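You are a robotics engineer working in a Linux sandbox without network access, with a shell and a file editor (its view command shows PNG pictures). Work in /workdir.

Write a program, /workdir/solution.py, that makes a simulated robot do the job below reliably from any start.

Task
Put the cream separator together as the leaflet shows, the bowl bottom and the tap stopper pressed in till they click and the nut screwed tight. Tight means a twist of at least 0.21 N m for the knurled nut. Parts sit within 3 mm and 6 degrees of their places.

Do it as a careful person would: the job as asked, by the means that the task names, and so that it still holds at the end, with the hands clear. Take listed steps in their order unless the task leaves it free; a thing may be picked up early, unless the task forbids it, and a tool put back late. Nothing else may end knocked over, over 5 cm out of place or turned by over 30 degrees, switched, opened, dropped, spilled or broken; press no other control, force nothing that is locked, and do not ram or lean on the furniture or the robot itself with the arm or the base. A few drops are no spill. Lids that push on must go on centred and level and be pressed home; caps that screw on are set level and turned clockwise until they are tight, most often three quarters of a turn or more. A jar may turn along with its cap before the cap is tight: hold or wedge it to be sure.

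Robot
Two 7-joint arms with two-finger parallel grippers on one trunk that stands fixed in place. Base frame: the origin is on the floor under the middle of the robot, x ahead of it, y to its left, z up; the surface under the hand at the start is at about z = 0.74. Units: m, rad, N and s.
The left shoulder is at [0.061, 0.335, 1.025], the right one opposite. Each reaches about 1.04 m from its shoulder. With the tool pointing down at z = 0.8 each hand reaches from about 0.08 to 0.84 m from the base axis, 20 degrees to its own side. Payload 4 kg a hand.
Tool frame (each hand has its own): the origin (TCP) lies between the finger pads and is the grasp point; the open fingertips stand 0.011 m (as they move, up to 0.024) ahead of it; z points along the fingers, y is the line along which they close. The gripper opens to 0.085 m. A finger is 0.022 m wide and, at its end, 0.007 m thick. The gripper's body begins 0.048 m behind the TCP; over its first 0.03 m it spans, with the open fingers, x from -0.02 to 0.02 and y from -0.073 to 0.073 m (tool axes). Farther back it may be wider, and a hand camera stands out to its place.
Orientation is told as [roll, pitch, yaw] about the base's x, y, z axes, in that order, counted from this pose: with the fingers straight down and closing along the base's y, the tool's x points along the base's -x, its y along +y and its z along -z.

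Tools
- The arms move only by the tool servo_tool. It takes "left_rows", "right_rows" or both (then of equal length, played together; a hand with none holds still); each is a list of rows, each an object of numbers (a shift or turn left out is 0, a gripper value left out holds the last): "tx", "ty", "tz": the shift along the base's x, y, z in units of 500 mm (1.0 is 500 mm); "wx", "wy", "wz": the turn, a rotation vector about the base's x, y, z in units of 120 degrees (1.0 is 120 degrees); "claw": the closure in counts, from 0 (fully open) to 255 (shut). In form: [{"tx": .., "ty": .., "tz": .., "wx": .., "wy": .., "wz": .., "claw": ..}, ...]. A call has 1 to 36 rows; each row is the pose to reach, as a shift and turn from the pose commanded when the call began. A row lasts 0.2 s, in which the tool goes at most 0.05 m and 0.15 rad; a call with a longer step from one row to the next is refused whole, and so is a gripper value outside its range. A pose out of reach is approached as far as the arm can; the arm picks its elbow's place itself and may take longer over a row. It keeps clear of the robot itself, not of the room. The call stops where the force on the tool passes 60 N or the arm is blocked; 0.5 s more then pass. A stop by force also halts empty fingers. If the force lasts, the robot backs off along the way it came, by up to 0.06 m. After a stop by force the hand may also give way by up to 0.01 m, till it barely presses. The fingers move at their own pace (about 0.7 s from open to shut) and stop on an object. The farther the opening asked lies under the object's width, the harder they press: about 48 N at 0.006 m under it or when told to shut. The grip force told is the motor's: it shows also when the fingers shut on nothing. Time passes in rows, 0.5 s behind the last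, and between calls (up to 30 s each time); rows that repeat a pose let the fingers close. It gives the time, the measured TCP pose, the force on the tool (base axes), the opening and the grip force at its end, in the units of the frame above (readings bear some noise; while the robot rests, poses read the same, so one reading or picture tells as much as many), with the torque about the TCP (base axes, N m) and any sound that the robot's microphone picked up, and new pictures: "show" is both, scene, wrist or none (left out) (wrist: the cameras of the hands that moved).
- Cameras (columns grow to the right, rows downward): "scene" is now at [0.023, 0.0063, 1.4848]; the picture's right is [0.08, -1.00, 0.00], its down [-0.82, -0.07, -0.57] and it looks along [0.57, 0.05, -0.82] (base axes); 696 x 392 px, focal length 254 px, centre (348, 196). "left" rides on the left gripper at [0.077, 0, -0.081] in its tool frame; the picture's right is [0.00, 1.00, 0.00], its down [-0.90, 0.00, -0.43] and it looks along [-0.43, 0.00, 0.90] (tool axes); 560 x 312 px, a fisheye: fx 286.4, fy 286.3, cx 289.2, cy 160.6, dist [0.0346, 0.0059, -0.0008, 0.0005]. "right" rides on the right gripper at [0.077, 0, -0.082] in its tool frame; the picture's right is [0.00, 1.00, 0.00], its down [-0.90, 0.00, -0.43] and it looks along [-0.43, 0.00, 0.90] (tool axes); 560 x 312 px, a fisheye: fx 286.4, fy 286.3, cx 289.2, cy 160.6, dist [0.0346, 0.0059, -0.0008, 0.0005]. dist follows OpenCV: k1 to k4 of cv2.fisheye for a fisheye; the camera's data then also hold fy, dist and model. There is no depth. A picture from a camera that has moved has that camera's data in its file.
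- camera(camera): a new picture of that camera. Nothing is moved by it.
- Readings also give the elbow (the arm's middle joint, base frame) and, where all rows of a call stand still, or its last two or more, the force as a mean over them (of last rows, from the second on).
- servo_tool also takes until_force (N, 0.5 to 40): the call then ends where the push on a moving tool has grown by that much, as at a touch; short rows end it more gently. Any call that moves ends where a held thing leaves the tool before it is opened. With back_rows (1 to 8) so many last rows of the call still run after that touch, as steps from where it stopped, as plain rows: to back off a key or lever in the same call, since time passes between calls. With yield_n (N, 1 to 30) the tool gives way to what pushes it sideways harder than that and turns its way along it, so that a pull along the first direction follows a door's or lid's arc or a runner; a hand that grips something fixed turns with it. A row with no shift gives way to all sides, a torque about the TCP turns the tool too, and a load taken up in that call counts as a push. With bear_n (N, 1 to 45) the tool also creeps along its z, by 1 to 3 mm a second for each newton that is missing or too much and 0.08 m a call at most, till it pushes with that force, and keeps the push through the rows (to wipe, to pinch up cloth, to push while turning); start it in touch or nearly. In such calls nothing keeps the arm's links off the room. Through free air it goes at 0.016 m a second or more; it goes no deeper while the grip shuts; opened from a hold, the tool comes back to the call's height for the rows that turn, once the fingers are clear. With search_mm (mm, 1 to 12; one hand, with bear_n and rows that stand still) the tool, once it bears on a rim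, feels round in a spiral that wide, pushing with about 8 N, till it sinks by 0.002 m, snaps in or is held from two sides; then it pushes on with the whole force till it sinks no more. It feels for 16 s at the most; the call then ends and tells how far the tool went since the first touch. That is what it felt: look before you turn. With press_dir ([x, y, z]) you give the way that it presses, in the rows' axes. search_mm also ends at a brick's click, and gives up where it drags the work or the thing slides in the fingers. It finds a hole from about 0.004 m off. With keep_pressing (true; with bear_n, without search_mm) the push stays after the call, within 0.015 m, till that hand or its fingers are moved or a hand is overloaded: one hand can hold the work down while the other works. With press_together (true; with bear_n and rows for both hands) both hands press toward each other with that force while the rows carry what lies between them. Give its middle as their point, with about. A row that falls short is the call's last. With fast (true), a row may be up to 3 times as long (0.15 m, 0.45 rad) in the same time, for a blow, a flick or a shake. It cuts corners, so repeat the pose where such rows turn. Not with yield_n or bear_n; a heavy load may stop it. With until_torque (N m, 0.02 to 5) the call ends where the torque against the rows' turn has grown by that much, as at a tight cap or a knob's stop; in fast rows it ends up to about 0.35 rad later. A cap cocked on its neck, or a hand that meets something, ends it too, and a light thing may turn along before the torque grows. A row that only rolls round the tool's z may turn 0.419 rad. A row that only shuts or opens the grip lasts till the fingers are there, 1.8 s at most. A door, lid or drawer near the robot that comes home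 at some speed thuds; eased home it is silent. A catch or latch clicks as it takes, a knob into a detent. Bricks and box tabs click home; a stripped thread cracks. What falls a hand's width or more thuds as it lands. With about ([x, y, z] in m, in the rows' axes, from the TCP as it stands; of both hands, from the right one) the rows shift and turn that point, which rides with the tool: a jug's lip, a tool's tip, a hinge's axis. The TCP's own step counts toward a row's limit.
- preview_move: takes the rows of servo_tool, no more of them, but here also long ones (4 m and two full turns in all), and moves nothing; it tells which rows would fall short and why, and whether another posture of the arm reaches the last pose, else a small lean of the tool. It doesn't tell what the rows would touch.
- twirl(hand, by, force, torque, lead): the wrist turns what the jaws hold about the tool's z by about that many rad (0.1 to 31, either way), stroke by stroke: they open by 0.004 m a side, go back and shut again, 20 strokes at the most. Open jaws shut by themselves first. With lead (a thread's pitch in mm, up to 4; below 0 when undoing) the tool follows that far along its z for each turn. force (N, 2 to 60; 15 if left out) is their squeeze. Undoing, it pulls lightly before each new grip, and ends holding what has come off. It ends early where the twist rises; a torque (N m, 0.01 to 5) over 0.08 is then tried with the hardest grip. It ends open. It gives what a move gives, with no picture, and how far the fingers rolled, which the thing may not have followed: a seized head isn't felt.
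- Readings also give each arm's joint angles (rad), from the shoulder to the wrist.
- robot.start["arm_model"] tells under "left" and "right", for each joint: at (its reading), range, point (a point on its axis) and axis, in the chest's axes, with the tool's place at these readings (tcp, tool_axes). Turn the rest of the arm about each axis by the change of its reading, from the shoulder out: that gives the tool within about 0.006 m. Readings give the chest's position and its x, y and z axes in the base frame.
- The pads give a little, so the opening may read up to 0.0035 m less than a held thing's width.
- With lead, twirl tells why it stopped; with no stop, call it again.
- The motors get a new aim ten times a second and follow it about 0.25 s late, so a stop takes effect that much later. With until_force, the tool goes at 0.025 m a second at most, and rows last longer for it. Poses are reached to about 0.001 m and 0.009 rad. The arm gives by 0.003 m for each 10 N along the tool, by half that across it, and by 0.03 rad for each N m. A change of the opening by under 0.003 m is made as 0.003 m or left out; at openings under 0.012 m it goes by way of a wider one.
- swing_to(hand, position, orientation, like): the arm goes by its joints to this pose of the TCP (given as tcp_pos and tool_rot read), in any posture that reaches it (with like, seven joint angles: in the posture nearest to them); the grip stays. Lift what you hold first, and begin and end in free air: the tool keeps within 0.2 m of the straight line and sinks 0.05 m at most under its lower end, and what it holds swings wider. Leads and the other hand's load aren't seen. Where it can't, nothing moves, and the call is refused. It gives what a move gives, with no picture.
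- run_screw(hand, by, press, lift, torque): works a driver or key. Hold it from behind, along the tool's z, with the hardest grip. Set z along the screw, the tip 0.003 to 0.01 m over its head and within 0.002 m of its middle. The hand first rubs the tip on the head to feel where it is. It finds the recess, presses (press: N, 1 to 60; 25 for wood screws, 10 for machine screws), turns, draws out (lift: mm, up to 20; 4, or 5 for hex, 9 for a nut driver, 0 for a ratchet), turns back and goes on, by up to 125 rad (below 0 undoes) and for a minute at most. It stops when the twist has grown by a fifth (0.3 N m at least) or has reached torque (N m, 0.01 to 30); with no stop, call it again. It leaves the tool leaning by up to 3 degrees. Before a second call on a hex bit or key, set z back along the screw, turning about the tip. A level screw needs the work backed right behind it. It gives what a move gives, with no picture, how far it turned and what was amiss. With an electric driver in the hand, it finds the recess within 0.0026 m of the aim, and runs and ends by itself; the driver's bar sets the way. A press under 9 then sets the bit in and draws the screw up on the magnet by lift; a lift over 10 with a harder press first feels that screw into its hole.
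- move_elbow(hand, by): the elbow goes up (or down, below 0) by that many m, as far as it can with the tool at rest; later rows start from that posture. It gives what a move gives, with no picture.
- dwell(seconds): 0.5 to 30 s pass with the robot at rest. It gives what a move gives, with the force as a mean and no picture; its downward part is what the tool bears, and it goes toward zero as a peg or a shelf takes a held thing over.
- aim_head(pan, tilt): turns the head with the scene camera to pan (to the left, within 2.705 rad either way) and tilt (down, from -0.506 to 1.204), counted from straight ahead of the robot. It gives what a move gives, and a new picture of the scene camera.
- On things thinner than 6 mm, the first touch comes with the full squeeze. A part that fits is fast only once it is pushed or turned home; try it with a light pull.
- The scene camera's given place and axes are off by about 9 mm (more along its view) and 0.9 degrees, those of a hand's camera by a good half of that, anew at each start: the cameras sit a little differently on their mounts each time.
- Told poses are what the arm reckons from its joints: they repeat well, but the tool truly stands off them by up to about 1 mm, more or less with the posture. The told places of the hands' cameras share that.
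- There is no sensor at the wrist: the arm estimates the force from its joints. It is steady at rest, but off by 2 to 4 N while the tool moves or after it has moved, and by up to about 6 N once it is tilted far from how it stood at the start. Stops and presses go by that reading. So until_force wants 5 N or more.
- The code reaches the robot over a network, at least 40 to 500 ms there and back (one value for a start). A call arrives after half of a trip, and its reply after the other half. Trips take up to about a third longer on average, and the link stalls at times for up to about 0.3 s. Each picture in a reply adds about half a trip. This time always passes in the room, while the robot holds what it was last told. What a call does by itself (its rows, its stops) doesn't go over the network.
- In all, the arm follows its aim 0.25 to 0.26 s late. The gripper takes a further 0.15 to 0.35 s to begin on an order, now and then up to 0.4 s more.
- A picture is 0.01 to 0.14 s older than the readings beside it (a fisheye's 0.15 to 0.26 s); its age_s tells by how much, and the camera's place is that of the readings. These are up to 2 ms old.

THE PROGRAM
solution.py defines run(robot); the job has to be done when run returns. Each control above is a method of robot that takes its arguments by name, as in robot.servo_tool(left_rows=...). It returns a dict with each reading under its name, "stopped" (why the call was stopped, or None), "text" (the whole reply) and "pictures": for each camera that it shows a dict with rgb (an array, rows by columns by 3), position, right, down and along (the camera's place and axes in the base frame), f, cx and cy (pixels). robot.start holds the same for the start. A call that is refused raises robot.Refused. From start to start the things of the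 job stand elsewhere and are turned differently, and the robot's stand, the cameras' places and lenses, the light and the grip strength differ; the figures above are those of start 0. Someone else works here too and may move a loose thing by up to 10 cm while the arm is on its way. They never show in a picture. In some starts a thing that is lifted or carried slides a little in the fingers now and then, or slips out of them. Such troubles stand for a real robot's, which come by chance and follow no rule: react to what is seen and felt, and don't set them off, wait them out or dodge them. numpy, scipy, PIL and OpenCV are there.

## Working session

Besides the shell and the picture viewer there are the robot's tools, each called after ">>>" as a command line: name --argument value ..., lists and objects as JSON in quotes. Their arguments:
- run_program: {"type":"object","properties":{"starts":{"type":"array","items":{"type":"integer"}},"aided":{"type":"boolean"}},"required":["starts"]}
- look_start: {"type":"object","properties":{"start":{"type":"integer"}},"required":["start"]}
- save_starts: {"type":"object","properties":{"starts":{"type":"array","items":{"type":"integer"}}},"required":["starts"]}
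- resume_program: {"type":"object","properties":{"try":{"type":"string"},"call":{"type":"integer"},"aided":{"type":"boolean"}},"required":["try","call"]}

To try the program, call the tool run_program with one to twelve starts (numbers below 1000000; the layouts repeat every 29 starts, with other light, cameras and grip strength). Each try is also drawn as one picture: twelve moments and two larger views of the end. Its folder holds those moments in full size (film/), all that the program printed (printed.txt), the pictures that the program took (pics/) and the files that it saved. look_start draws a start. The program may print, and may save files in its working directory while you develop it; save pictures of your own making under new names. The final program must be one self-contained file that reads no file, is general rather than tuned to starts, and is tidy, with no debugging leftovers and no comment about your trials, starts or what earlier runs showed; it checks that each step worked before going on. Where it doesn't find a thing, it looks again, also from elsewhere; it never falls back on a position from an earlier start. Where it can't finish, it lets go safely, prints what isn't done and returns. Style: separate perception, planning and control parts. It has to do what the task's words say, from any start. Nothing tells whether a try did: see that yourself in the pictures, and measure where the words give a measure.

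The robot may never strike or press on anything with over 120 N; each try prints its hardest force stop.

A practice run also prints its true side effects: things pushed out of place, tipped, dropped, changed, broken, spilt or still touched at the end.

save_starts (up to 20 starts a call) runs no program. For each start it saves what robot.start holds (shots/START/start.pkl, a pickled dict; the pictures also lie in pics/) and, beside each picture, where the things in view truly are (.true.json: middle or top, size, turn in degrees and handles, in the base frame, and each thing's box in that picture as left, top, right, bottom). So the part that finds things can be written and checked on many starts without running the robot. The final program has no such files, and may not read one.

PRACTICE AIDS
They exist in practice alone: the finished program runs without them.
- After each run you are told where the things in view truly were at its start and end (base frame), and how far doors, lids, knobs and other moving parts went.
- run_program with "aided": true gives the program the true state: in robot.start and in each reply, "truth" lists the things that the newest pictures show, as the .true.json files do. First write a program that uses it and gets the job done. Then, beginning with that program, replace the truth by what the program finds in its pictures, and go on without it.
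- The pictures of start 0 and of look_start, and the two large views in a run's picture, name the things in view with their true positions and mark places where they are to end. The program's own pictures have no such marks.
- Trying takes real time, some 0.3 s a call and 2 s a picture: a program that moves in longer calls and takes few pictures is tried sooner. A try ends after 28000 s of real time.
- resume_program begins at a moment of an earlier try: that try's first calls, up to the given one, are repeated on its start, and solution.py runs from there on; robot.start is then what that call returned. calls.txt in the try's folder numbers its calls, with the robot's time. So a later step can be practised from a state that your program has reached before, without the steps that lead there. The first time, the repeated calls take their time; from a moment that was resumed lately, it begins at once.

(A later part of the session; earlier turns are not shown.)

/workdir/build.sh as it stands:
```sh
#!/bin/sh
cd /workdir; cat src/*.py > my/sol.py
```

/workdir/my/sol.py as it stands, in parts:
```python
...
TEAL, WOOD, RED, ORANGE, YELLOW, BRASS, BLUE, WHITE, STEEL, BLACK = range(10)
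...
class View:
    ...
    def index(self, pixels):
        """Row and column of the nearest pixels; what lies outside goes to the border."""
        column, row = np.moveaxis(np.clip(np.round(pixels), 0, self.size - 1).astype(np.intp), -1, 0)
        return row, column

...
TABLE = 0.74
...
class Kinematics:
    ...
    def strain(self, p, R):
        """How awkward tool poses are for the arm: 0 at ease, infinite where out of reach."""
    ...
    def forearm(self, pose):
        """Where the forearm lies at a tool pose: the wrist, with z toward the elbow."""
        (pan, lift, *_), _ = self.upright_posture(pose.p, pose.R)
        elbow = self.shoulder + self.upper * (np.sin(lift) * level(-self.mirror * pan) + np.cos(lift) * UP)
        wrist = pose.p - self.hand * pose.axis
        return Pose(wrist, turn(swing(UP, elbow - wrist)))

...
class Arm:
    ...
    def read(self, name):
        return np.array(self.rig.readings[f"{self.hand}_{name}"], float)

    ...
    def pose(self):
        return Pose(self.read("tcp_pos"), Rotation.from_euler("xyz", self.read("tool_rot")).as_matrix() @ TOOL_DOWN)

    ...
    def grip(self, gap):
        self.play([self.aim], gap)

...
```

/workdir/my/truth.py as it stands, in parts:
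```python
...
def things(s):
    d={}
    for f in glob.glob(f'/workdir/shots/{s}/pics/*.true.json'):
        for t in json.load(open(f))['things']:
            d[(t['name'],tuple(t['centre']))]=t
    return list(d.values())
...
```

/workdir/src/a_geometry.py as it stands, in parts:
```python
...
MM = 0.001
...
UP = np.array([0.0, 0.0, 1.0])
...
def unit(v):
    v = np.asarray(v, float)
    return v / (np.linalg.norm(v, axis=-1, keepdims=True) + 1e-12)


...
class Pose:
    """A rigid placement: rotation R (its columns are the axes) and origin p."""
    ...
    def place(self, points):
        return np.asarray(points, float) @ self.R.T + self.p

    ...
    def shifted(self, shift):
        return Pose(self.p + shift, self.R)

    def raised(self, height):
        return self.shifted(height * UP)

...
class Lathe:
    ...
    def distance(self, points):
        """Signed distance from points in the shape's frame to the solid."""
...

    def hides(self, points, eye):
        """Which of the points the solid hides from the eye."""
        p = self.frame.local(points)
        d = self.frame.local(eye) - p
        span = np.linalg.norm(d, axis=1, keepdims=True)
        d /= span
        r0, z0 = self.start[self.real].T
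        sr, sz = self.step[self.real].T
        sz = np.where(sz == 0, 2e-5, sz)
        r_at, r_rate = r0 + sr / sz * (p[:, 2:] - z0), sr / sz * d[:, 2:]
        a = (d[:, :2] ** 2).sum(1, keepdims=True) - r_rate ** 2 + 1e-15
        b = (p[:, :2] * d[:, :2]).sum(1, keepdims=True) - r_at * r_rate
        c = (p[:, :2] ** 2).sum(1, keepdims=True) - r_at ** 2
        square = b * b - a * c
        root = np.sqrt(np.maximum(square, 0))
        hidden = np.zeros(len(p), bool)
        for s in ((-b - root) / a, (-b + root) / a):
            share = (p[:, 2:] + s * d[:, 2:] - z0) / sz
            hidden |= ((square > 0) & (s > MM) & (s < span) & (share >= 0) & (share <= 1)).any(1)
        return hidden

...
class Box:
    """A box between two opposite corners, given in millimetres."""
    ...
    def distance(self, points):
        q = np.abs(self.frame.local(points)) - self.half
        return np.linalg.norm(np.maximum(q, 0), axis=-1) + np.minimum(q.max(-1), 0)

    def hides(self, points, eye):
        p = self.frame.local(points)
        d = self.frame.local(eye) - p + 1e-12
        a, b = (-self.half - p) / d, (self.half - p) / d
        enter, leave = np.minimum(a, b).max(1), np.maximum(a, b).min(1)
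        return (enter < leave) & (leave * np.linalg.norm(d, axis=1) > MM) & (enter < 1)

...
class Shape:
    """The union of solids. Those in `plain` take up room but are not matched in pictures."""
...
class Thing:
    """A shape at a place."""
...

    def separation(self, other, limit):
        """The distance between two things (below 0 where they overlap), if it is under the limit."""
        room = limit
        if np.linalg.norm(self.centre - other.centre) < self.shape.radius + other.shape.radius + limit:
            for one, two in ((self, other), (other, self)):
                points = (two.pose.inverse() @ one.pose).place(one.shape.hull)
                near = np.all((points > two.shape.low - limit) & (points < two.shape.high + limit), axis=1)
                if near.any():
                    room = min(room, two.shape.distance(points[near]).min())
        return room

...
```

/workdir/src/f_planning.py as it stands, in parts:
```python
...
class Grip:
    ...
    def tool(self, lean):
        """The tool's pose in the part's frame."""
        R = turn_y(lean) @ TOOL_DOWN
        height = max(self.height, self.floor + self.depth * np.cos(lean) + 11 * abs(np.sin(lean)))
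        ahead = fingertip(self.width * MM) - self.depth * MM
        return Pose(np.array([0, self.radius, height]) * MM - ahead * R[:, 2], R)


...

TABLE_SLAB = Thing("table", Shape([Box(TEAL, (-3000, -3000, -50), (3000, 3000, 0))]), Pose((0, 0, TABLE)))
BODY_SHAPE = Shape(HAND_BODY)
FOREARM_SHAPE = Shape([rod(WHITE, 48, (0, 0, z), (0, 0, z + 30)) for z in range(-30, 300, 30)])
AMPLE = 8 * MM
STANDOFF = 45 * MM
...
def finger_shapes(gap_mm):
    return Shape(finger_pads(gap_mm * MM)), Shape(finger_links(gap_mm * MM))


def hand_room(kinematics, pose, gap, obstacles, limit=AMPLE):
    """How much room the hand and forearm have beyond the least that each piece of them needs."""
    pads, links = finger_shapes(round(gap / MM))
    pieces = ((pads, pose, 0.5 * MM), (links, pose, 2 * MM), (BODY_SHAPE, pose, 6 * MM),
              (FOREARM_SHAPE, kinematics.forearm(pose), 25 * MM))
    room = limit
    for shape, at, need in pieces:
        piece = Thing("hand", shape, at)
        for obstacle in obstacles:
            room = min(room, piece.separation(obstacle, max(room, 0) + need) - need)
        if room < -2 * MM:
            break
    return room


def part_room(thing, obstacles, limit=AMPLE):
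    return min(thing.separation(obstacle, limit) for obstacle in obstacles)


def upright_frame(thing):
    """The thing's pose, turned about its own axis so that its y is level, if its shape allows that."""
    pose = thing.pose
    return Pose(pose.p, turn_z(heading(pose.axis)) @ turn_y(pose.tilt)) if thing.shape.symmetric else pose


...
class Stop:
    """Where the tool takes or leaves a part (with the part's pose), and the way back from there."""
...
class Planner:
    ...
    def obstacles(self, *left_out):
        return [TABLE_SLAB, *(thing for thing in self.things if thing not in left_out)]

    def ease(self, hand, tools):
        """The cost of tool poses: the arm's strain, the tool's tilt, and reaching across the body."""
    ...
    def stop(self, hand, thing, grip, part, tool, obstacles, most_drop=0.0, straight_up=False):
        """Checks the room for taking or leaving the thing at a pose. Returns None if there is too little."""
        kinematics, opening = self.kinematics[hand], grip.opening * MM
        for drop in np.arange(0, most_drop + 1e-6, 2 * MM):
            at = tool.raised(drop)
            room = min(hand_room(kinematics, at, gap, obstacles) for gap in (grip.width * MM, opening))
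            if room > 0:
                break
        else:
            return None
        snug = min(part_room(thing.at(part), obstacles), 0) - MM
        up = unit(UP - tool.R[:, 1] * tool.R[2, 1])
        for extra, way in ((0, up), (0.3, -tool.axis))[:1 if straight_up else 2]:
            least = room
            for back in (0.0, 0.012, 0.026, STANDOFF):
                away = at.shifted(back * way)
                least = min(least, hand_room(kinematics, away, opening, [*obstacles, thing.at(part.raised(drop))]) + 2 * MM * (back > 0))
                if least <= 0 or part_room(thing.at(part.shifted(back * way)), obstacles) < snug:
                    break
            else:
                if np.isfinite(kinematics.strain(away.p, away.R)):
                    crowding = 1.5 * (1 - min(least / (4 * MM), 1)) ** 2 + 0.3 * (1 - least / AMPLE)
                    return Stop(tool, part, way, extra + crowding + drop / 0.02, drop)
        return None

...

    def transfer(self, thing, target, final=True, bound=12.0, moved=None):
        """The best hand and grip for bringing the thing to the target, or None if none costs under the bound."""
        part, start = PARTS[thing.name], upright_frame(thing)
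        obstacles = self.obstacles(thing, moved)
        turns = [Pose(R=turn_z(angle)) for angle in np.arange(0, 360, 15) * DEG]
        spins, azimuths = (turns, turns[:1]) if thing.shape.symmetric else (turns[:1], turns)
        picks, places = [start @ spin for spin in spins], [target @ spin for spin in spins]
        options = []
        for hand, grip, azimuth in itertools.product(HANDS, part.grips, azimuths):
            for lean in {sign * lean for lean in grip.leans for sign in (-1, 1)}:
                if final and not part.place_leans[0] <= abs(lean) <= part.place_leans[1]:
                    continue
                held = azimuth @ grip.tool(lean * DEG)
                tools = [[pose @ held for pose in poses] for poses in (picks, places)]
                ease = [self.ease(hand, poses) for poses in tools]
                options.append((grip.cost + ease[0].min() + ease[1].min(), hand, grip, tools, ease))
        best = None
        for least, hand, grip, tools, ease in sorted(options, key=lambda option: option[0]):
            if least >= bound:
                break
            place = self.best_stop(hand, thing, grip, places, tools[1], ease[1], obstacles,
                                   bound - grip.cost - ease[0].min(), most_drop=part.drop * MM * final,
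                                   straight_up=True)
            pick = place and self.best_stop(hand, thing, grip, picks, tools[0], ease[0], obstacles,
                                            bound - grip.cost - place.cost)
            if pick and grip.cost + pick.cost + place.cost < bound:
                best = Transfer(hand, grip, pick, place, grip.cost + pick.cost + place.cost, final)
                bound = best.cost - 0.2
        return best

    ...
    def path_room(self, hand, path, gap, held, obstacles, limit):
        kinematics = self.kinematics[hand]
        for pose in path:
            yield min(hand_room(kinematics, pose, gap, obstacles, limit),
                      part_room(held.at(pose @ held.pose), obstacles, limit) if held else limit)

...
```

```bash
cd /workdir; python - <<'E'
p='src/a_geometry.py';s=open(p).read()
old=s[s.index("    def separation(self"):s.index("    def hides(self, points, eye):\n        to_centre")]
s=s.replace(old,"")
open(p,'w').write(s)
p='src/f_planning.py';s=open(p).read()
old=s[s.index("def hand_room("):s.index("def upright_frame")]
new='''class Obstacles:
    """The table and some things on it, made ready for many checks of distance."""

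    def __init__(self, things):
        self.things = list(things)
        self.hulls = [thing.pose.place(thing.shape.hull) for thing in self.things]
        self.low = np.reshape([hull.min(0) for hull in self.hulls], (-1, 3))
        self.high = np.reshape([hull.max(0) for hull in self.hulls], (-1, 3))

    def room(self, shape, pose, limit=AMPLE):
        """The distance of a shape at a pose from the nearest obstacle (below 0 in overlap), up to a limit."""
        points = pose.place(shape.hull)
        low, high = points.min(0), points.max(0)
        room, reach = min(limit, low[2] - TABLE), max(limit, 0)
        for k in np.nonzero(((self.low < high + reach) & (self.high > low - reach)).all(1))[0]:
            thing = self.things[k]
            for solid, local in ((thing.shape, thing.pose.local(points)), (shape, pose.local(self.hulls[k]))):
                near = ((local > solid.low - reach) & (local < solid.high + reach)).all(1)
                if near.any():
                    room = min(room, solid.distance(local[near]).min())
        return room

    def hand_room(self, kinematics, pose, gap, limit=AMPLE):
        """How much room the hand and forearm have beyond the least that each piece of them needs."""
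        pads, links = finger_shapes(round(gap / MM))
        room = limit
        for shape, need in ((BODY_SHAPE, 6 * MM), (pads, 0.5 * MM), (links, 2 * MM), (FOREARM_SHAPE, 25 * MM)):
            if room > -3 * MM:
                at = kinematics.forearm(pose) if shape is FOREARM_SHAPE else pose
                room = self.room(shape, at, room + need) - need
        return room


'''
s=s.replace(old,new)
s=s.replace('''TABLE_SLAB = Thing("table", Shape([Box(TEAL, (-3000, -3000, -50), (3000, 3000, 0))]), Pose((0, 0, TABLE)))\n''','')
s=s.replace("        return [TABLE_SLAB, *(thing for thing in self.things if thing not in left_out)]","        return Obstacles(thing for thing in self.things if thing not in left_out)")
old=s[s.index("        for drop in np.arange(0, most_drop"):s.index("    def transfer(self")]
new='''        drop = 0.0
        while (room := min(obstacles.hand_room(kinematics, tool.raised(drop), gap)
                           for gap in (grip.width * MM, opening))) <= 0:
            drop += max(1.5 * MM, -room)
            if drop > most_drop:
                return None
        itself = Obstacles([thing.at(part.raised(drop))])
        snug = min(obstacles.room(thing.shape, part), 0) - MM
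        up = unit(UP - tool.R[:, 1] * tool.R[2, 1])
        for extra, way in ((0, up), (0.3, -tool.axis))[:1 if straight_up else 2]:
            least = room
            for back in (0.0, 0.012, 0.026, STANDOFF):
                away = tool.raised(drop).shifted(back * way)
                for near in (itself, obstacles):
                    least = min(least, near.hand_room(kinematics, away, opening) + 2 * MM)
                if least <= 2 * MM * (room > 2 * MM) or obstacles.room(thing.shape, part.shifted(back * way)) < snug:
                    break
            else:
                if np.isfinite(kinematics.strain(away.p, away.R)):
                    crowding = 1.0 * (1 - min(least / (4 * MM), 1)) ** 2 + 0.3 * (1 - least / AMPLE)
                    return Stop(tool, part, way, extra + crowding * (drop == 0) + drop / 0.02, drop)
        return None

    def best_stop(self, hand, thing, grip, parts, tools, ease, obstacles, bound, **options):
        best = None
        for k in np.argsort(ease):
            if ease[k] >= (min(best.cost - 0.15 - best.drop / 0.02, bound) if best else bound):
                break
            stop = self.stop(hand, thing, grip, parts[k], tools[k], obstacles, **options)
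            if stop:
                stop.cost += ease[k]
                best = stop if best is None or stop.cost < best.cost else best
        return best

'''
s=s.replace(old,new)
s=s.replace('''            yield min(hand_room(kinematics, pose, gap, obstacles, limit),
                      part_room(held.at(pose @ held.pose), obstacles, limit) if held else limit)''','''            room = obstacles.hand_room(kinematics, pose, gap, limit)
            yield obstacles.room(held.shape, pose @ held.pose, room) if held else room''')
open(p,'w').write(s)
E
./build.sh; cd my; time OMP_NUM_THREADS=1 timeout 570 python t9.py 0 13
```

```text
009_start0 | bott r c2.1 l66 t46 | ring r c1.0 l36 t37 d3 | dist l c0.3 l0 t0 | disc r c0.9 l8 t8 d18 | disc r c0.8 l8 t8 d15 | disc r c0.7 l8 t8 d13 | disc r c0.5 l0 t0 d10 | disc r c0.4 l0 t0 d7 | disc r c0.2 l0 t0 d5 | disc r c0.4 l0 t0 | hood r c0.0 l10 t1 | nut r c1.4 l0 t0 | spou l c1.2 l24 t24 | spou l c0.5 l0 t0 | cham l c0.1 l0 t0 | floa r c0.4 l10 t10 | tank l c0.0 l0 t0 | stop r c1.8 l50 t45
008_start14 | bott l c3.1 l90 t26 | ring r c1.2 l36 t36 d3 | dist r c0.6 l20 t20 | disc r c1.4 l8 t8 d18 | disc r c1.3 l8 t8 d15 | disc r c1.2 l8 t8 d13 | disc r c1.0 l8 t8 d10 | disc r c0.8 l8 t8 d7 | disc r c0.7 l8 t8 d5 | disc r c0.6 l10 t10 | hood r c0.3 l20 t20 | nut l c1.9 l0 t0 | spou l* c1.0 l24 t24 l c0.8 l12 t12 13s | spou l c0.2 l0 t0 | cham l c0.2 l0 t0 | floa r c2.6 l30 t30 NOROUTE | tank l c0.6 l24 t24 | stop r c2.2 l50 t29
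009_start10 | bott r c2.2 l82 t29 | ring r c0.9 l36 t36 d3 | dist r c0.3 l0 t0 | disc r c1.1 l16 t16 d17 | disc r c1.0 l16 t16 d14 | disc r c0.7 l8 t8 d13 | disc r c0.6 l8 t8 d10 | disc r c0.4 l0 t0 d7 | disc r c0.2 l0 t0 d5 | disc r c0.5 l0 t0 | hood r c0.0 l0 t0 | nut r c1.6 l0 t0 | spou r c0.6 l12 t12 | spou l c0.3 l0 t0 | cham l c0.1 l0 t0 | floa r c0.6 l10 t10 | tank l c0.0 l0 t0 | stop r c2.3 l50 t46 NOROUTE
009_start11 | bott r c3.7 l90 t31 | ring r c1.0 l36 t35 d3 | dist l c0.4 l10 t10 | disc r c1.1 l8 t8 d18 | disc r c1.0 l0 t0 d16 | disc r c0.8 l0 t0 d13 | disc r c0.6 l0 t0 d10 | disc r c0.5 l0 t0 d7 | disc r c0.4 l0 t0 d5 | disc r c0.6 l0 t0 | hood r c0.1 l0 t0 | nut l* c2.1 l12 t12 l c1.4 l0 t0 | spou l c0.6 l12 t12 | spou l c0.4 l12 t12 | cham l c0.1 l0 t0 | floa l c0.4 l0 t0 | tank l c0.0 l0 t0 | stop r c3.3 l66 t24
009_start2 | bott l* c2.5 l111 t28 l c2.6 l90 t21 | ring r c1.2 l36 t36 d3 | dist l c0.3 l0 t0 | disc l c1.4 l8 t8 d18 | disc r c1.3 l8 t8 d15 | disc r c1.3 l8 t8 d13 | disc r c1.0 l0 t0 d10 | disc r c0.8 l0 t0 d7 | disc r c0.7 l0 t0 d5 | disc r c0.9 l0 t0 | hood r c0.5 l0 t0 | nut l c1.4 l0 t0 | spou l c0.8 l12 t12 | spou l c0.5 l12 t12 | cham l c0.2 l12 t12 | floa l c0.4 l0 t0 | tank l c0.0 l0 t0 | stop r c1.9 l40 t38
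009_start1 | bott NONE 38s | ring r c1.2 l36 t36 d3 | dist r c0.7 l30 t30 | disc r c1.0 l8 t8 d18 | disc r c0.9 l8 t8 d15 | disc r c0.7 l8 t8 d13 | disc r c0.6 l8 t8 d10 | disc r c0.5 l8 t7 d7 | disc r c0.4 l8 t7 d5 | disc r c0.4 l10 t9 | hood r c0.1 l10 t10 NOROUTE | nut r c1.9 l0 t0 | spou l c0.8 l12 t12 | spou l c0.6 l12 t12 | cham l c0.3 l12 t12 | floa r c0.4 l10 t10 | tank l c0.2 l12 t12 | stop r* c2.4 l105 t18 NOROUTE l c2.0 l50 t44
009_start3 | bott r c5.8 l82 t32 | ring r c1.1 l36 t36 d3 | dist r c1.1 l40 t40 | disc r c1.1 l8 t8 d18 | disc r c1.0 l8 t8 d15 | disc r c0.8 l8 t8 d13 | disc r c0.6 l8 t8 d10 | disc r c0.5 l8 t8 d7 | disc r c0.3 l8 t8 d5 | disc r c0.4 l10 t10 | hood r c0.4 l30 t23 | nut NONE | spou l c1.1 l24 t24 | spou l c0.6 l0 t0 | cham l c0.3 l12 t12 | floa r c0.5 l10 t10 | tank l c0.1 l12 t12 | stop r c2.4 l66 t20
009_start4 | bott r c2.5 l66 t46 | ring r c1.1 l36 t36 d3 | dist l c0.4 l10 t10 | disc r c1.1 l8 t8 d18 | disc r c0.8 l0 t0 d16 | disc r c0.7 l0 t0 d13 | disc r c0.5 l0 t0 d10 | disc r c0.4 l0 t0 d7 | disc r c0.2 l0 t0 d5 | disc r c0.5 l0 t1 | hood r c0.2 l20 t20 | nut r c1.4 l0 t0 | spou l c0.8 l12 t12 | spou l c0.4 l0 t0 | cham l c0.1 l0 t0 | floa r c0.4 l10 t10 | tank l c0.0 l0 t0 | stop r* c2.6 l105 t15 l c2.0 l50 t44 NOROUTE
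009_start5 | bott l c2.9 l90 t25 | ring r c1.0 l36 t36 d3 | dist r c0.3 l0 t0 | disc r c1.1 l16 t16 d17 | disc r c0.9 l16 t16 d14 | disc r c0.8 l8 t8 d13 | disc r c0.5 l0 t0 d10 | disc r c0.4 l0 t0 d7 | disc r c0.3 l0 t0 d5 | disc r c0.4 l0 t0 | hood r c0.1 l10 t6 | nut r c1.8 l0 t0 | spou l c0.6 l12 t12 | spou l c0.4 l0 t0 | cham l c0.2 l12 t12 | floa r c0.6 l10 t10 NOROUTE | tank l c0.0 l0 t0 | stop r c1.5 l66 t12
009_start7 | bott r c2.8 l74 t47 | ring r c1.0 l36 t36 d3 | dist r c0.5 l20 t20 | disc r c1.0 l8 t8 d18 | disc r c0.9 l8 t8 d15 | disc r c0.7 l8 t8 d13 | disc r c0.5 l0 t0 d10 | disc r c0.4 l0 t0 d7 | disc r c0.2 l0 t0 d5 | disc r c0.4 l0 t0 | hood r c0.1 l20 t7 | nut r* c1.8 l12 t12 r c1.4 l0 t0 | spou l c0.8 l12 t12 | spou l c0.3 l0 t0 | cham l c0.2 l0 t0 | floa l c0.4 l0 t0 | tank l c0.0 l0 t0 | stop r c2.0 l58 t29 NOROUTE
009_start6 | bott r c4.4 l90 t25 | ring r c1.0 l36 t36 d3 | dist r c0.4 l10 t6 NOROUTE | disc r c1.0 l8 t8 d18 | disc r c0.9 l8 t8 d15 | disc r c0.7 l8 t8 d13 | disc r c0.5 l0 t0 d10 | disc r c0.4 l0 t0 d7 | disc r c0.2 l0 t0 d5 | disc r c0.4 l0 t0 | hood r c0.2 l10 t10 | nut r* c2.2 l36 t36 NOROUTE r c1.4 l0 t0 | spou l c0.8 l12 t12 | spou l c0.4 l0 t0 | cham l c0.2 l0 t0 | floa r c0.3 l0 t0 | tank l c0.0 l0 t0 | stop r* c3.6 l105 t18 l c2.1 l50 t44
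009_start8 | bott r c2.6 l74 t43 | ring r c1.0 l36 t36 d3 | dist r c0.4 l0 t0 | disc r c1.0 l8 t8 d18 | disc r c1.0 l8 t8 d15 | disc r c0.9 l8 t8 d13 | disc r c0.6 l0 t0 d10 | disc r c0.5 l0 t0 d7 | disc r c0.4 l0 t0 d5 | disc r c0.5 l0 t0 | hood r c0.1 l0 t0 | nut r c1.5 l0 t0 | spou l c0.6 l12 t12 | spou l c0.2 l0 t0 | cham l c0.1 l0 t0 | floa l c0.3 l0 t0 | tank l c0.0 l0 t0 | stop r c2.2 l66 t19 NOROUTE
009_start9 | bott NONE 32s | ring r c1.0 l36 t36 d3 | dist r c0.6 l10 t12 | disc r c1.2 l8 t8 d18 | disc r c0.9 l0 t0 d16 | disc r c0.8 l0 t1 d13 | disc r c0.7 l0 t0 d10 | disc r c0.5 l0 t0 d7 | disc r c0.4 l0 t1 d5 | disc r c0.5 l0 t0 | hood r c0.1 l0 t0 | nut r c1.5 l0 t0 | spou l c0.6 l12 t12 | spou l c0.2 l0 t0 | cham l c0.1 l0 t0 | floa l c0.5 l0 t0 | tank l c0.0 l0 t0 | stop r c2.1 l66 t24
real	1m54.536s
user	3m11.717s
sys	0m0.706s
```

```bash
cd /workdir; ls; wc -l src/*.py; cat build.sh; cat src/a_geometry.py src/b_shapes.py
```

```text
build.sh
my
pics
runs
shots
solution.py
src
start0
  327 src/a_geometry.py
  113 src/b_shapes.py
  270 src/c_camera.py
  183 src/d_search.py
   88 src/e_kinematics.py
  307 src/f_planning.py
   98 src/g_control.py
 1386 total
#!/bin/sh
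cd /workdir; cat src/*.py > my/sol.py
"""Assembles a hand-cranked cream separator with a two-armed robot.

The file has five parts: geometry and shapes, perception, planning, control, and the job itself.
Lengths are in metres unless a table says millimetres.
"""
import itertools
from dataclasses import dataclass, field
from functools import cached_property, lru_cache

import cv2
import numpy as np
from scipy.spatial.transform import Rotation

MM = 0.001
DEG = np.pi / 180
UP = np.array([0.0, 0.0, 1.0])
HANDS = ("left", "right")


# ======================================================================================
# Geometry
# ======================================================================================

def unit(v):
    v = np.asarray(v, float)
    return v / (np.linalg.norm(v, axis=-1, keepdims=True) + 1e-12)


def turn(rotvec):
    return Rotation.from_rotvec(rotvec).as_matrix()


def rotvec_of(matrix):
    return Rotation.from_matrix(matrix).as_rotvec()


def turn_z(angle):
    c, s = np.cos(angle), np.sin(angle)
    return np.array([[c, -s, 0.0], [s, c, 0.0], [0.0, 0.0, 1.0]])


def turn_y(angle):
    c, s = np.cos(angle), np.sin(angle)
    return np.array([[c, 0.0, s], [0.0, 1.0, 0.0], [-s, 0.0, c]])


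def angle_between(a, b):
    return float(np.arctan2(np.linalg.norm(np.cross(a, b)), np.dot(a, b)))


def swing(a, b):
    """Rotation vector of the shortest turn from direction a to direction b."""
    return unit(np.cross(a, b)) * angle_between(a, b)


def wrap(angle):
    return (angle + np.pi) % (2 * np.pi) - np.pi


def heading(v):
    return float(np.arctan2(v[1], v[0]))


def level(angle):
    return np.array([np.cos(angle), np.sin(angle), 0.0])


class Pose:
    """A rigid placement: rotation R (its columns are the axes) and origin p."""

    __slots__ = ("R", "p")

    def __init__(self, p=(0.0, 0.0, 0.0), R=None):
        self.p = np.array(p, float)
        self.R = np.eye(3) if R is None else np.asarray(R, float)

    def __matmul__(self, other):
        return Pose(self.p + self.R @ other.p, self.R @ other.R)

    def inverse(self):
        return Pose(-self.R.T @ self.p, self.R.T)

    def place(self, points):
        return np.asarray(points, float) @ self.R.T + self.p

    def local(self, points):
        return (np.asarray(points, float) - self.p) @ self.R

    def shifted(self, shift):
        return Pose(self.p + shift, self.R)

    def raised(self, height):
        return self.shifted(height * UP)

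    def turned(self, rotation, about):
        return Pose(about + rotation @ (self.p - about), rotation @ self.R)

    @property
    def axis(self):
        return self.R[:, 2]

    @property
    def tilt(self):
        return angle_between(self.axis, UP)

    @property
    def yaw(self):
        return heading(self.R[:, 0])


class Lathe:
    """A solid of revolution about z.

    The outline runs counter-clockwise in the (r, z) plane, in millimetres. A third number at
    a corner tells how well that crease shows in a picture when it is not part of the contour.
    """

    def __init__(self, colour, outline, frame=None):
        table = np.array([(*corner, 0.0)[:3] for corner in outline], float)
        self.colour = colour
        self.frame = frame or Pose()
        self.start = table[:, :2] * MM
        self.crease = table[:, 2]
        self.step = np.roll(self.start, -1, axis=0) - self.start
        self.length = np.linalg.norm(self.step, axis=1)
        self.normal = np.c_[self.step[:, 1], -self.step[:, 0]] / self.length[:, None]
        self.real = (self.start[:, 0] > 0) | (self.step[:, 0] != 0)

    def distance(self, points):
        """Signed distance from points in the shape's frame to the solid."""
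        q = self.frame.local(points)
        dr = np.hypot(q[..., 0], q[..., 1])[..., None] + 1e-9 - self.start[:, 0]
        dz = q[..., 2:] - self.start[:, 1]
        sr, sz = self.step.T
        along = np.clip((dr * sr + dz * sz) / self.length ** 2, 0, 1)
        gap = np.hypot(dr - along * sr, dz - along * sz)[..., self.real].min(-1)
        crossed = ((dz < 0) != (dz < sz)) & (dr < sr * dz / np.where(sz == 0, 1, sz))
        return np.where(crossed.sum(-1) % 2 == 1, -gap, gap)

    def hides(self, points, eye):
        """Which of the points the solid hides from the eye."""
        p = self.frame.local(points)
        d = self.frame.local(eye) - p
        span = np.linalg.norm(d, axis=1, keepdims=True)
        d /= span
        r0, z0 = self.start[self.real].T
        sr, sz = self.step[self.real].T
        sz = np.where(sz == 0, 2e-5, sz)
        r_at, r_rate = r0 + sr / sz * (p[:, 2:] - z0), sr / sz * d[:, 2:]
        a = (d[:, :2] ** 2).sum(1, keepdims=True) - r_rate ** 2 + 1e-15
        b = (p[:, :2] * d[:, :2]).sum(1, keepdims=True) - r_at * r_rate
        c = (p[:, :2] ** 2).sum(1, keepdims=True) - r_at ** 2
        square = b * b - a * c
        root = np.sqrt(np.maximum(square, 0))
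        hidden = np.zeros(len(p), bool)
        for s in ((-b - root) / a, (-b + root) / a):
            share = (p[:, 2:] + s * d[:, 2:] - z0) / sz
            hidden |= ((square > 0) & (s > MM) & (s < span) & (share >= 0) & (share <= 1)).any(1)
        return hidden

    def edges(self, eye, spacing):
        """Points, tangents and weights along the creases and contours that face the eye."""
        e = self.frame.local(eye)
        corner = np.nonzero(self.start[:, 0] > 0)[0]
        count = np.clip(2 * np.pi * self.start[corner, 0] / spacing, 10, 72).astype(int)
        i = np.repeat(corner, count)
        angle = np.concatenate([(np.arange(n) + 0.37 * k) * 2 * np.pi / n for k, n in enumerate(count)])
        cos, sin = np.cos(angle), np.sin(angle)
        r, z = self.start[i].T
        sight = np.c_[e[0] * cos + e[1] * sin - r, e[2] - z]
        after, before = (sight * self.normal[i]).sum(1) > 0, (sight * self.normal[i - 1]).sum(1) > 0
        weight = np.where(after != before, 1.0, self.crease[i] * after)
        out = unit(self.normal[i] + self.normal[i - 1])
        rows = [np.c_[r * cos, r * sin, z, -sin, cos, 0 * z, out[:, 0] * cos, out[:, 0] * sin, out[:, 1],
                      weight][weight > 0]]
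        for k in np.nonzero((self.normal[:, 0] > 0.05) & (self.length > 3 * MM))[0]:
            (r0, z0), (nr, nz), (tr, tz) = self.start[k], self.normal[k], self.step[k] / self.length[k]
            cosine = (nr * r0 - nz * (e[2] - z0)) / (nr * np.hypot(e[0], e[1]) + 1e-12)
            if abs(cosine) < 0.98:
                n = int(np.clip(self.length[k] / spacing, 1, 24))
                r, z = (self.start[k] + self.step[k] * (np.arange(n)[:, None] + 0.5) / n).T
                for side in (-1, 1):
                    c, s, _ = level(heading(e) + side * np.arccos(cosine))
                    rest = np.tile([tr * c, tr * s, tz, nr * c, nr * s, nz, 1.0], (n, 1))
                    rows.append(np.c_[r * c, r * s, z, rest])
        rows = np.vstack(rows)
        R = self.frame.R
        return self.frame.place(rows[:, :3]), rows[:, 3:6] @ R.T, rows[:, 6:9] @ R.T, rows[:, 9]

    def surface(self, spacing):
        """Points spread over the surface, with their normals."""
        rows = []
        for k in np.nonzero(self.real)[0]:
            rings = max(1, round(self.length[k] / spacing))
            for j in range(rings):
                r, z = self.start[k] + self.step[k] * (j + 0.5) / rings
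                n = max(3, round(2 * np.pi * r / spacing * min(1.0, self.length[k] / spacing)))
                angle = (np.arange(n) + 0.37 * (j + k)) * 2 * np.pi / n
                cos, sin, (nr, nz) = np.cos(angle), np.sin(angle), self.normal[k]
                rows.append(np.c_[r * cos, r * sin, np.full(n, z), nr * cos, nr * sin, np.full(n, nz)])
        rows = np.vstack(rows)
        return self.frame.place(rows[:, :3]), rows[:, 3:] @ self.frame.R.T

    def corners(self, spacing):
        """Points around every circle of the outline."""
        rings = []
        for r, z in self.start:
            angle = np.linspace(0, 2 * np.pi, max(8, round(2 * np.pi * r / spacing)), endpoint=False)
            rings.append(np.c_[r * np.cos(angle), r * np.sin(angle), np.full(len(angle), z)])
        return self.frame.place(np.vstack(rings))


class Box:
    """A box between two opposite corners, given in millimetres."""

    def __init__(self, colour, low, high, frame=None, crease=0.0):
        low, high = np.array(low) * MM, np.array(high) * MM
        self.colour, self.crease = colour, crease
        self.half = np.abs(high - low) / 2
        self.frame = (frame or Pose()) @ Pose((low + high) / 2)

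    def distance(self, points):
        q = np.abs(self.frame.local(points)) - self.half
        return np.linalg.norm(np.maximum(q, 0), axis=-1) + np.minimum(q.max(-1), 0)

    def hides(self, points, eye):
        p = self.frame.local(points)
        d = self.frame.local(eye) - p + 1e-12
        a, b = (-self.half - p) / d, (self.half - p) / d
        enter, leave = np.minimum(a, b).max(1), np.maximum(a, b).min(1)
        return (enter < leave) & (leave * np.linalg.norm(d, axis=1) > MM) & (enter < 1)

    def edges(self, eye, spacing):
        e, axes, rows = self.frame.local(eye), np.eye(3), [np.zeros((0, 10))]
        for k, si, sj in itertools.product(range(3), (-1, 1), (-1, 1)):
            i, j = (k + 1) % 3, (k + 2) % 3
            facing = int(si * e[i] > self.half[i]) + int(sj * e[j] > self.half[j])
            weight = (0.0, 1.0, self.crease)[facing]
            if weight:
                n = int(np.clip(2 * self.half[k] / spacing, 1, 40))
                out = si * axes[i] + sj * axes[j]
                points = (out + axes[k] * ((2 * np.arange(n)[:, None] + 1) / n - 1)) * self.half
                rows.append(np.c_[points, np.tile([*axes[k], *unit(out), weight], (n, 1))])
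        rows = np.vstack(rows)
        R = self.frame.R
        return self.frame.place(rows[:, :3]), rows[:, 3:6] @ R.T, rows[:, 6:9] @ R.T, rows[:, 9]

    def surface(self, spacing):
        counts = np.maximum(1, np.round(2 * self.half / spacing)).astype(int)
        ticks = [(2 * np.arange(n) + 1) / n - 1 for n in counts]
        points, normals = [], []
        for k, side in itertools.product(range(3), (-1, 1)):
            grid = np.array(list(itertools.product(*[[side] if i == k else ticks[i] for i in range(3)])))
            points.append(grid * self.half)
            normals.append(np.tile(side * np.eye(3)[k], (len(grid), 1)))
        return self.frame.place(np.vstack(points)), np.vstack(normals) @ self.frame.R.T

    def corners(self, spacing):
        """Points along the twelve edges."""
        ticks = [np.linspace(-1, 1, max(2, int(np.ceil(2 * h / spacing)) + 1)) for h in self.half]
        grid = np.array(list(itertools.product(*ticks)))
        return self.frame.place(grid[(np.abs(grid) == 1).sum(1) >= 2] * self.half)


class Shape:
    """The union of solids. Those in `plain` take up room but are not matched in pictures."""

    def __init__(self, solids, plain=(), symmetric=True):
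        self.seen, self.solids, self.symmetric = list(solids), [*solids, *plain], symmetric
        rough = np.vstack([s.corners(5 * MM) for s in self.solids])
        self.low, self.high = rough.min(0), rough.max(0)
        self.centre = (self.low + self.high) / 2
        self.radius = np.linalg.norm(rough - self.centre, axis=1).max()
        self.hull = np.vstack([s.corners(np.clip(self.radius / 12, 3 * MM, 12 * MM)) for s in self.solids])
        self.spacing = float(np.clip(self.radius / 12, 2 * MM, 12 * MM))
        skins = [s.surface(1.5 * self.spacing) for s in self.seen]
        self.skin = np.vstack([points for points, _ in skins])
        self.skin_normal = np.vstack([normals for _, normals in skins])
        self.skin_colour = np.concatenate([[s.colour] * len(points) for s, (points, _) in zip(self.seen, skins)])

    def distance(self, points):
        return np.min([s.distance(points) for s in self.solids], axis=0)

    def hides(self, points, eye):
        return np.any([s.hides(points, eye) for s in self.solids], axis=0)

    def edges(self, eye, spacing=None):
        """Visible edge points with their tangents, outward directions, weights and colours."""
        parts = [s.edges(eye, spacing or self.spacing) for s in self.seen]
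        colour = np.concatenate([np.full(len(part[0]), s.colour) for s, part in zip(self.seen, parts)])
        points, tangents, out, weight = (np.concatenate(column) for column in zip(*parts))
        keep = ~self.hides(points + 0.2 * MM * out, eye)
        return points[keep], tangents[keep], out[keep], weight[keep], colour[keep]

    def visible_skin(self, eye, most=120):
        facing = np.nonzero((unit(eye - self.skin) * self.skin_normal).sum(1) > 0.3)[0]
        facing = facing[::len(facing) // most + 1]
        facing = facing[~self.hides(self.skin[facing] + 0.3 * MM * self.skin_normal[facing], eye)]
        return self.skin[facing], self.skin_colour[facing]


@dataclass(eq=False)
class Thing:
    """A shape at a place."""

    name: str
    shape: Shape
    pose: Pose
    score: float = 0.0

    @property
    def centre(self):
        return self.pose.place(self.shape.centre)

    def at(self, pose):
        return Thing(self.name, self.shape, pose)

    def distance(self, points):
        return self.shape.distance(self.pose.local(points))

    def hides(self, points, eye):
        to_centre, rays = self.centre - eye, unit(points - eye)
        near = np.linalg.norm(np.cross(rays, to_centre), axis=1) < self.shape.radius
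        hidden = np.zeros(len(points), bool)
        if near.any():
            hidden[near] = self.shape.hides(self.pose.local(points[near]), self.pose.local(eye))
        return hidden


# ======================================================================================
# Shapes of the parts, the fixtures and the gripper (millimetres)
# ======================================================================================

TEAL, WOOD, RED, ORANGE, YELLOW, BRASS, BLUE, WHITE, STEEL, BLACK = range(10)


def rod(colour, radius, start, end):
    start, end = np.array(start, float), np.array(end, float)
    length = np.linalg.norm(end - start)
    return Lathe(colour, [(0, 0), (radius, 0), (radius, length), (0, length)],
                 Pose(start * MM, turn(swing(UP, end - start))))


DISC_PEGS = list(itertools.product((-132, -44), (90, 0, -90)))
NECKED_PEG = (44, 0)

SHAPES = {
    "bowl bottom": Shape([
        Lathe(STEEL, [(0, 11), (5.3, 11), (5.3, 1.9), (7.2, 0, .5), (37, 0, .6), (37, 10.7, .6), (30.2, 10.7),
                      (30.2, 13.3, .3), (5.9, 13.3), (5.9, 88.5), (4.5, 90), (0, 90)])]),
    "rubber ring": Shape([Lathe(RED, [(30.7, 0), (36.1, 0), (35.9, 5.4), (30.6, 5.6)])]),
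    "milk distributor": Shape([
        Lathe(BRASS, [(7.2, 2), (9.3, 0), (27, 0), (27, 1.4), (14, 16.8, .3), (10.3, 16.8), (10, 48, .6),
                      (9, 50), (7.1, 50, .8)])]),
    "cone disc": Shape([
        Lathe(STEEL, [(11, 15.4), (13.5, 14.8), (27.4, 0), (28, 1.7), (14.6, 16.5, .8), (10.9, 16.7, .8)])]),
    "necked disc": Shape([
        Lathe(BLUE, [(10.7, 15.8), (13.5, 14.6), (27.2, 0), (28, 1.3), (14.3, 15.7), (14.4, 28.2, .3),
                     (10.9, 28.6, .6)])]),
    "bowl hood": Shape([
        Lathe(STEEL, [(7, 59), (16, 57), (16, 47), (32, 29), (32, 0, .5), (35.9, 0, .5), (36, 30.7, .6),
                      (19.4, 48.1, .4), (19.6, 61.5, .8), (7, 61.5, 1)])]),
    "knurled nut": Shape([Lathe(BRASS, [(6.9, 2), (8.6, 0, 1), (15.7, 0, .6), (16.1, 13, .6), (6.9, 13, 1)])]),
    "skim milk spout": Shape([
        Lathe(WHITE, [(27.7, 63.8), (51, 36), (50.6, 0), (54, 0), (54, 6), (58.5, 6.2), (58.8, 67.9, .3),
                      (54.9, 67.4, .4), (55.5, 37), (27.6, 67, .3)]),
        rod(WHITE, 8, (57, 0, 46), (127.3, 0, 36))], symmetric=False),
    "cream spout": Shape([
        Lathe(YELLOW, [(23.2, 20), (51, 8), (51, 0), (54, 0), (54, 6), (58.3, 6), (58.7, 35.7, .3), (55, 35, .4),
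                       (55, 10), (22.5, 23, .3)]),
        rod(YELLOW, 8, (57, 0, 20), (117, 0, 12))], symmetric=False),
    "float chamber": Shape([
        Lathe(STEEL, [(3.6, 7), (51, 7), (50.5, 0), (54, 0), (54, 6), (58, 6), (58.8, 39.8, .5), (56.2, 38.5, .6),
                      (55.4, 26, .4), (28.5, 14.4, .4), (27.2, 10.7, .3), (3.4, 11, 1)])]),
    "milk float": Shape([
        Lathe(ORANGE, [(0, 0), (23, 0), (24.8, 3), (25, 10.6), (22.4, 14.2, .2), (6.6, 15), (6, 24.2, .3),
                       (0, 24.2)])]),
    "milk tank": Shape([
        Lathe(STEEL, [(0, 4), (51, 4), (50.5, 0), (54, 0), (54, 6), (57.2, 6), (84.2, 38.6, .4), (87.6, 92.6, .6),
                      (86.2, 92.5, .6), (83, 39.2, .4), (57, 8.4, .4), (0, 8.4)]),
        Lathe(BRASS, [(6.8, 8.4), (12.4, 8.4, .6), (12.6, 25.6, .5), (7.9, 26.4, .5), (6.8, 24)])]),
    "tap stopper": Shape([
        Lathe(WHITE, [(0, 0.4), (4.4, 0.4), (5.9, 3), (6, 88.3), (0, 88.3)]),
        Lathe(BLACK, [(0, 88.3), (12.2, 88.3), (12, 104), (0, 104)])]),
    "base": Shape([
        Lathe(RED, [(0, 10), (59, 10), (46.2, 29.6), (45.8, 64.8), (60.4, 79), (61, 97.4, .3), (55.2, 95.9, .6),
                    (55, 89.5, .2), (0, 89.5)]),
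        Box(RED, (-74.1, -69, 2), (74.1, 69, 9.2))],
        plain=[rod(RED, 18, (40, 0, 58), (76, 0, 58)), rod(STEEL, 7, (76, 0, 58), (89, 0, 58)),
               rod(STEEL, 5, (83, 0, 58), (83, 48, 78)), rod(WOOD, 10, (88, 48, 78), (135, 48, 78)),
               rod(STEEL, 5, (0, 0, 88), (0, 0, 100))], symmetric=False),
    "board": Shape(
        [Box(WOOD, (-171.8, -129.3, 0.8), (171.8, 129.3, 10))],
        plain=[rod(WOOD, 16, (132, -90, 10), (132, -90, 40)),
               Box(WOOD, (5, -79, 10), (83, -71, 20)), Box(WOOD, (5, -109, 10), (83, -101, 20)),
               *(rod(WOOD, 9, (x, y, 10), (x, y, 36)) for x, y in (*DISC_PEGS, NECKED_PEG))], symmetric=False),
    "leaflet": Shape(
        [Box(WHITE, (0, -214, 0), (4, 214, 315), Pose(R=turn_y(29 * DEG)))],
        plain=[Box(WHITE, (x, -214, 0), (200, 214, 1.7 * x)) for x in (20, 50, 90, 150)], symmetric=False),
}

PAD_LENGTH = 37.5 * MM
MAX_GAP = 85 * MM


def fingertip(gap):
    """How far the fingertips stand ahead of the TCP at an opening; they swing on 56.7 mm links."""
    return np.sqrt(56.7 ** 2 - (37 - (MAX_GAP - gap) / MM / 2) ** 2) * MM - 32.3 * MM


def finger_pads(gap):
    half, tip = gap / 2 / MM, fingertip(gap) / MM
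    return [Box(BLACK, (-11, side * (half + 0.2), tip - PAD_LENGTH / MM), (11, side * (half + 6.6), tip), crease=0.7)
            for side in (-1, 1)]


def finger_links(gap):
    """The backs of the fingers and the links that carry them."""
    half, tip = gap / 2 / MM, fingertip(gap) / MM
    solids = []
    for side in (-1, 1):
        solids.append(Box(BLACK, (-9.5, side * (half + 6), tip - 40), (9.5, side * (half + 14), tip - 6)))
        for width, start, end in ((19.5, (half + 7, tip - 45), (12.7, -81)),
                                  (15, (half + 7, tip - 43), (half + 26, tip - 50)),
                                  (15, (half + 26, tip - 50), (63 + half / 14, tip - 97))):
            start, end = (np.array([0, side * y, z]) for y, z in (start, end))
            frame = Pose(start * MM, turn(swing(UP, end - start)))
            solids.append(Box(BLACK, (-width, -6, -5), (width, 6, np.linalg.norm(end - start) + 5), frame))
    return solids


HAND_BODY = [
    Box(BLACK, (-16, -26, -100), (16, 26, -48)),
    Box(BLACK, (-20, -42, -100), (20, 42, -66)),
    rod(BLACK, 39, (0, 0, -150), (0, 0, -98)),
    Box(BLACK, (-56, -19, -124), (-27, 19, -81)),
    Box(BLACK, (63, -16, -118), (101, 16, -81)),
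    Box(WHITE, (35, -46, -165), (86, 46, -123)),
    rod(WHITE, 48, (0, 0, -350), (0, 0, -150)),
]
```

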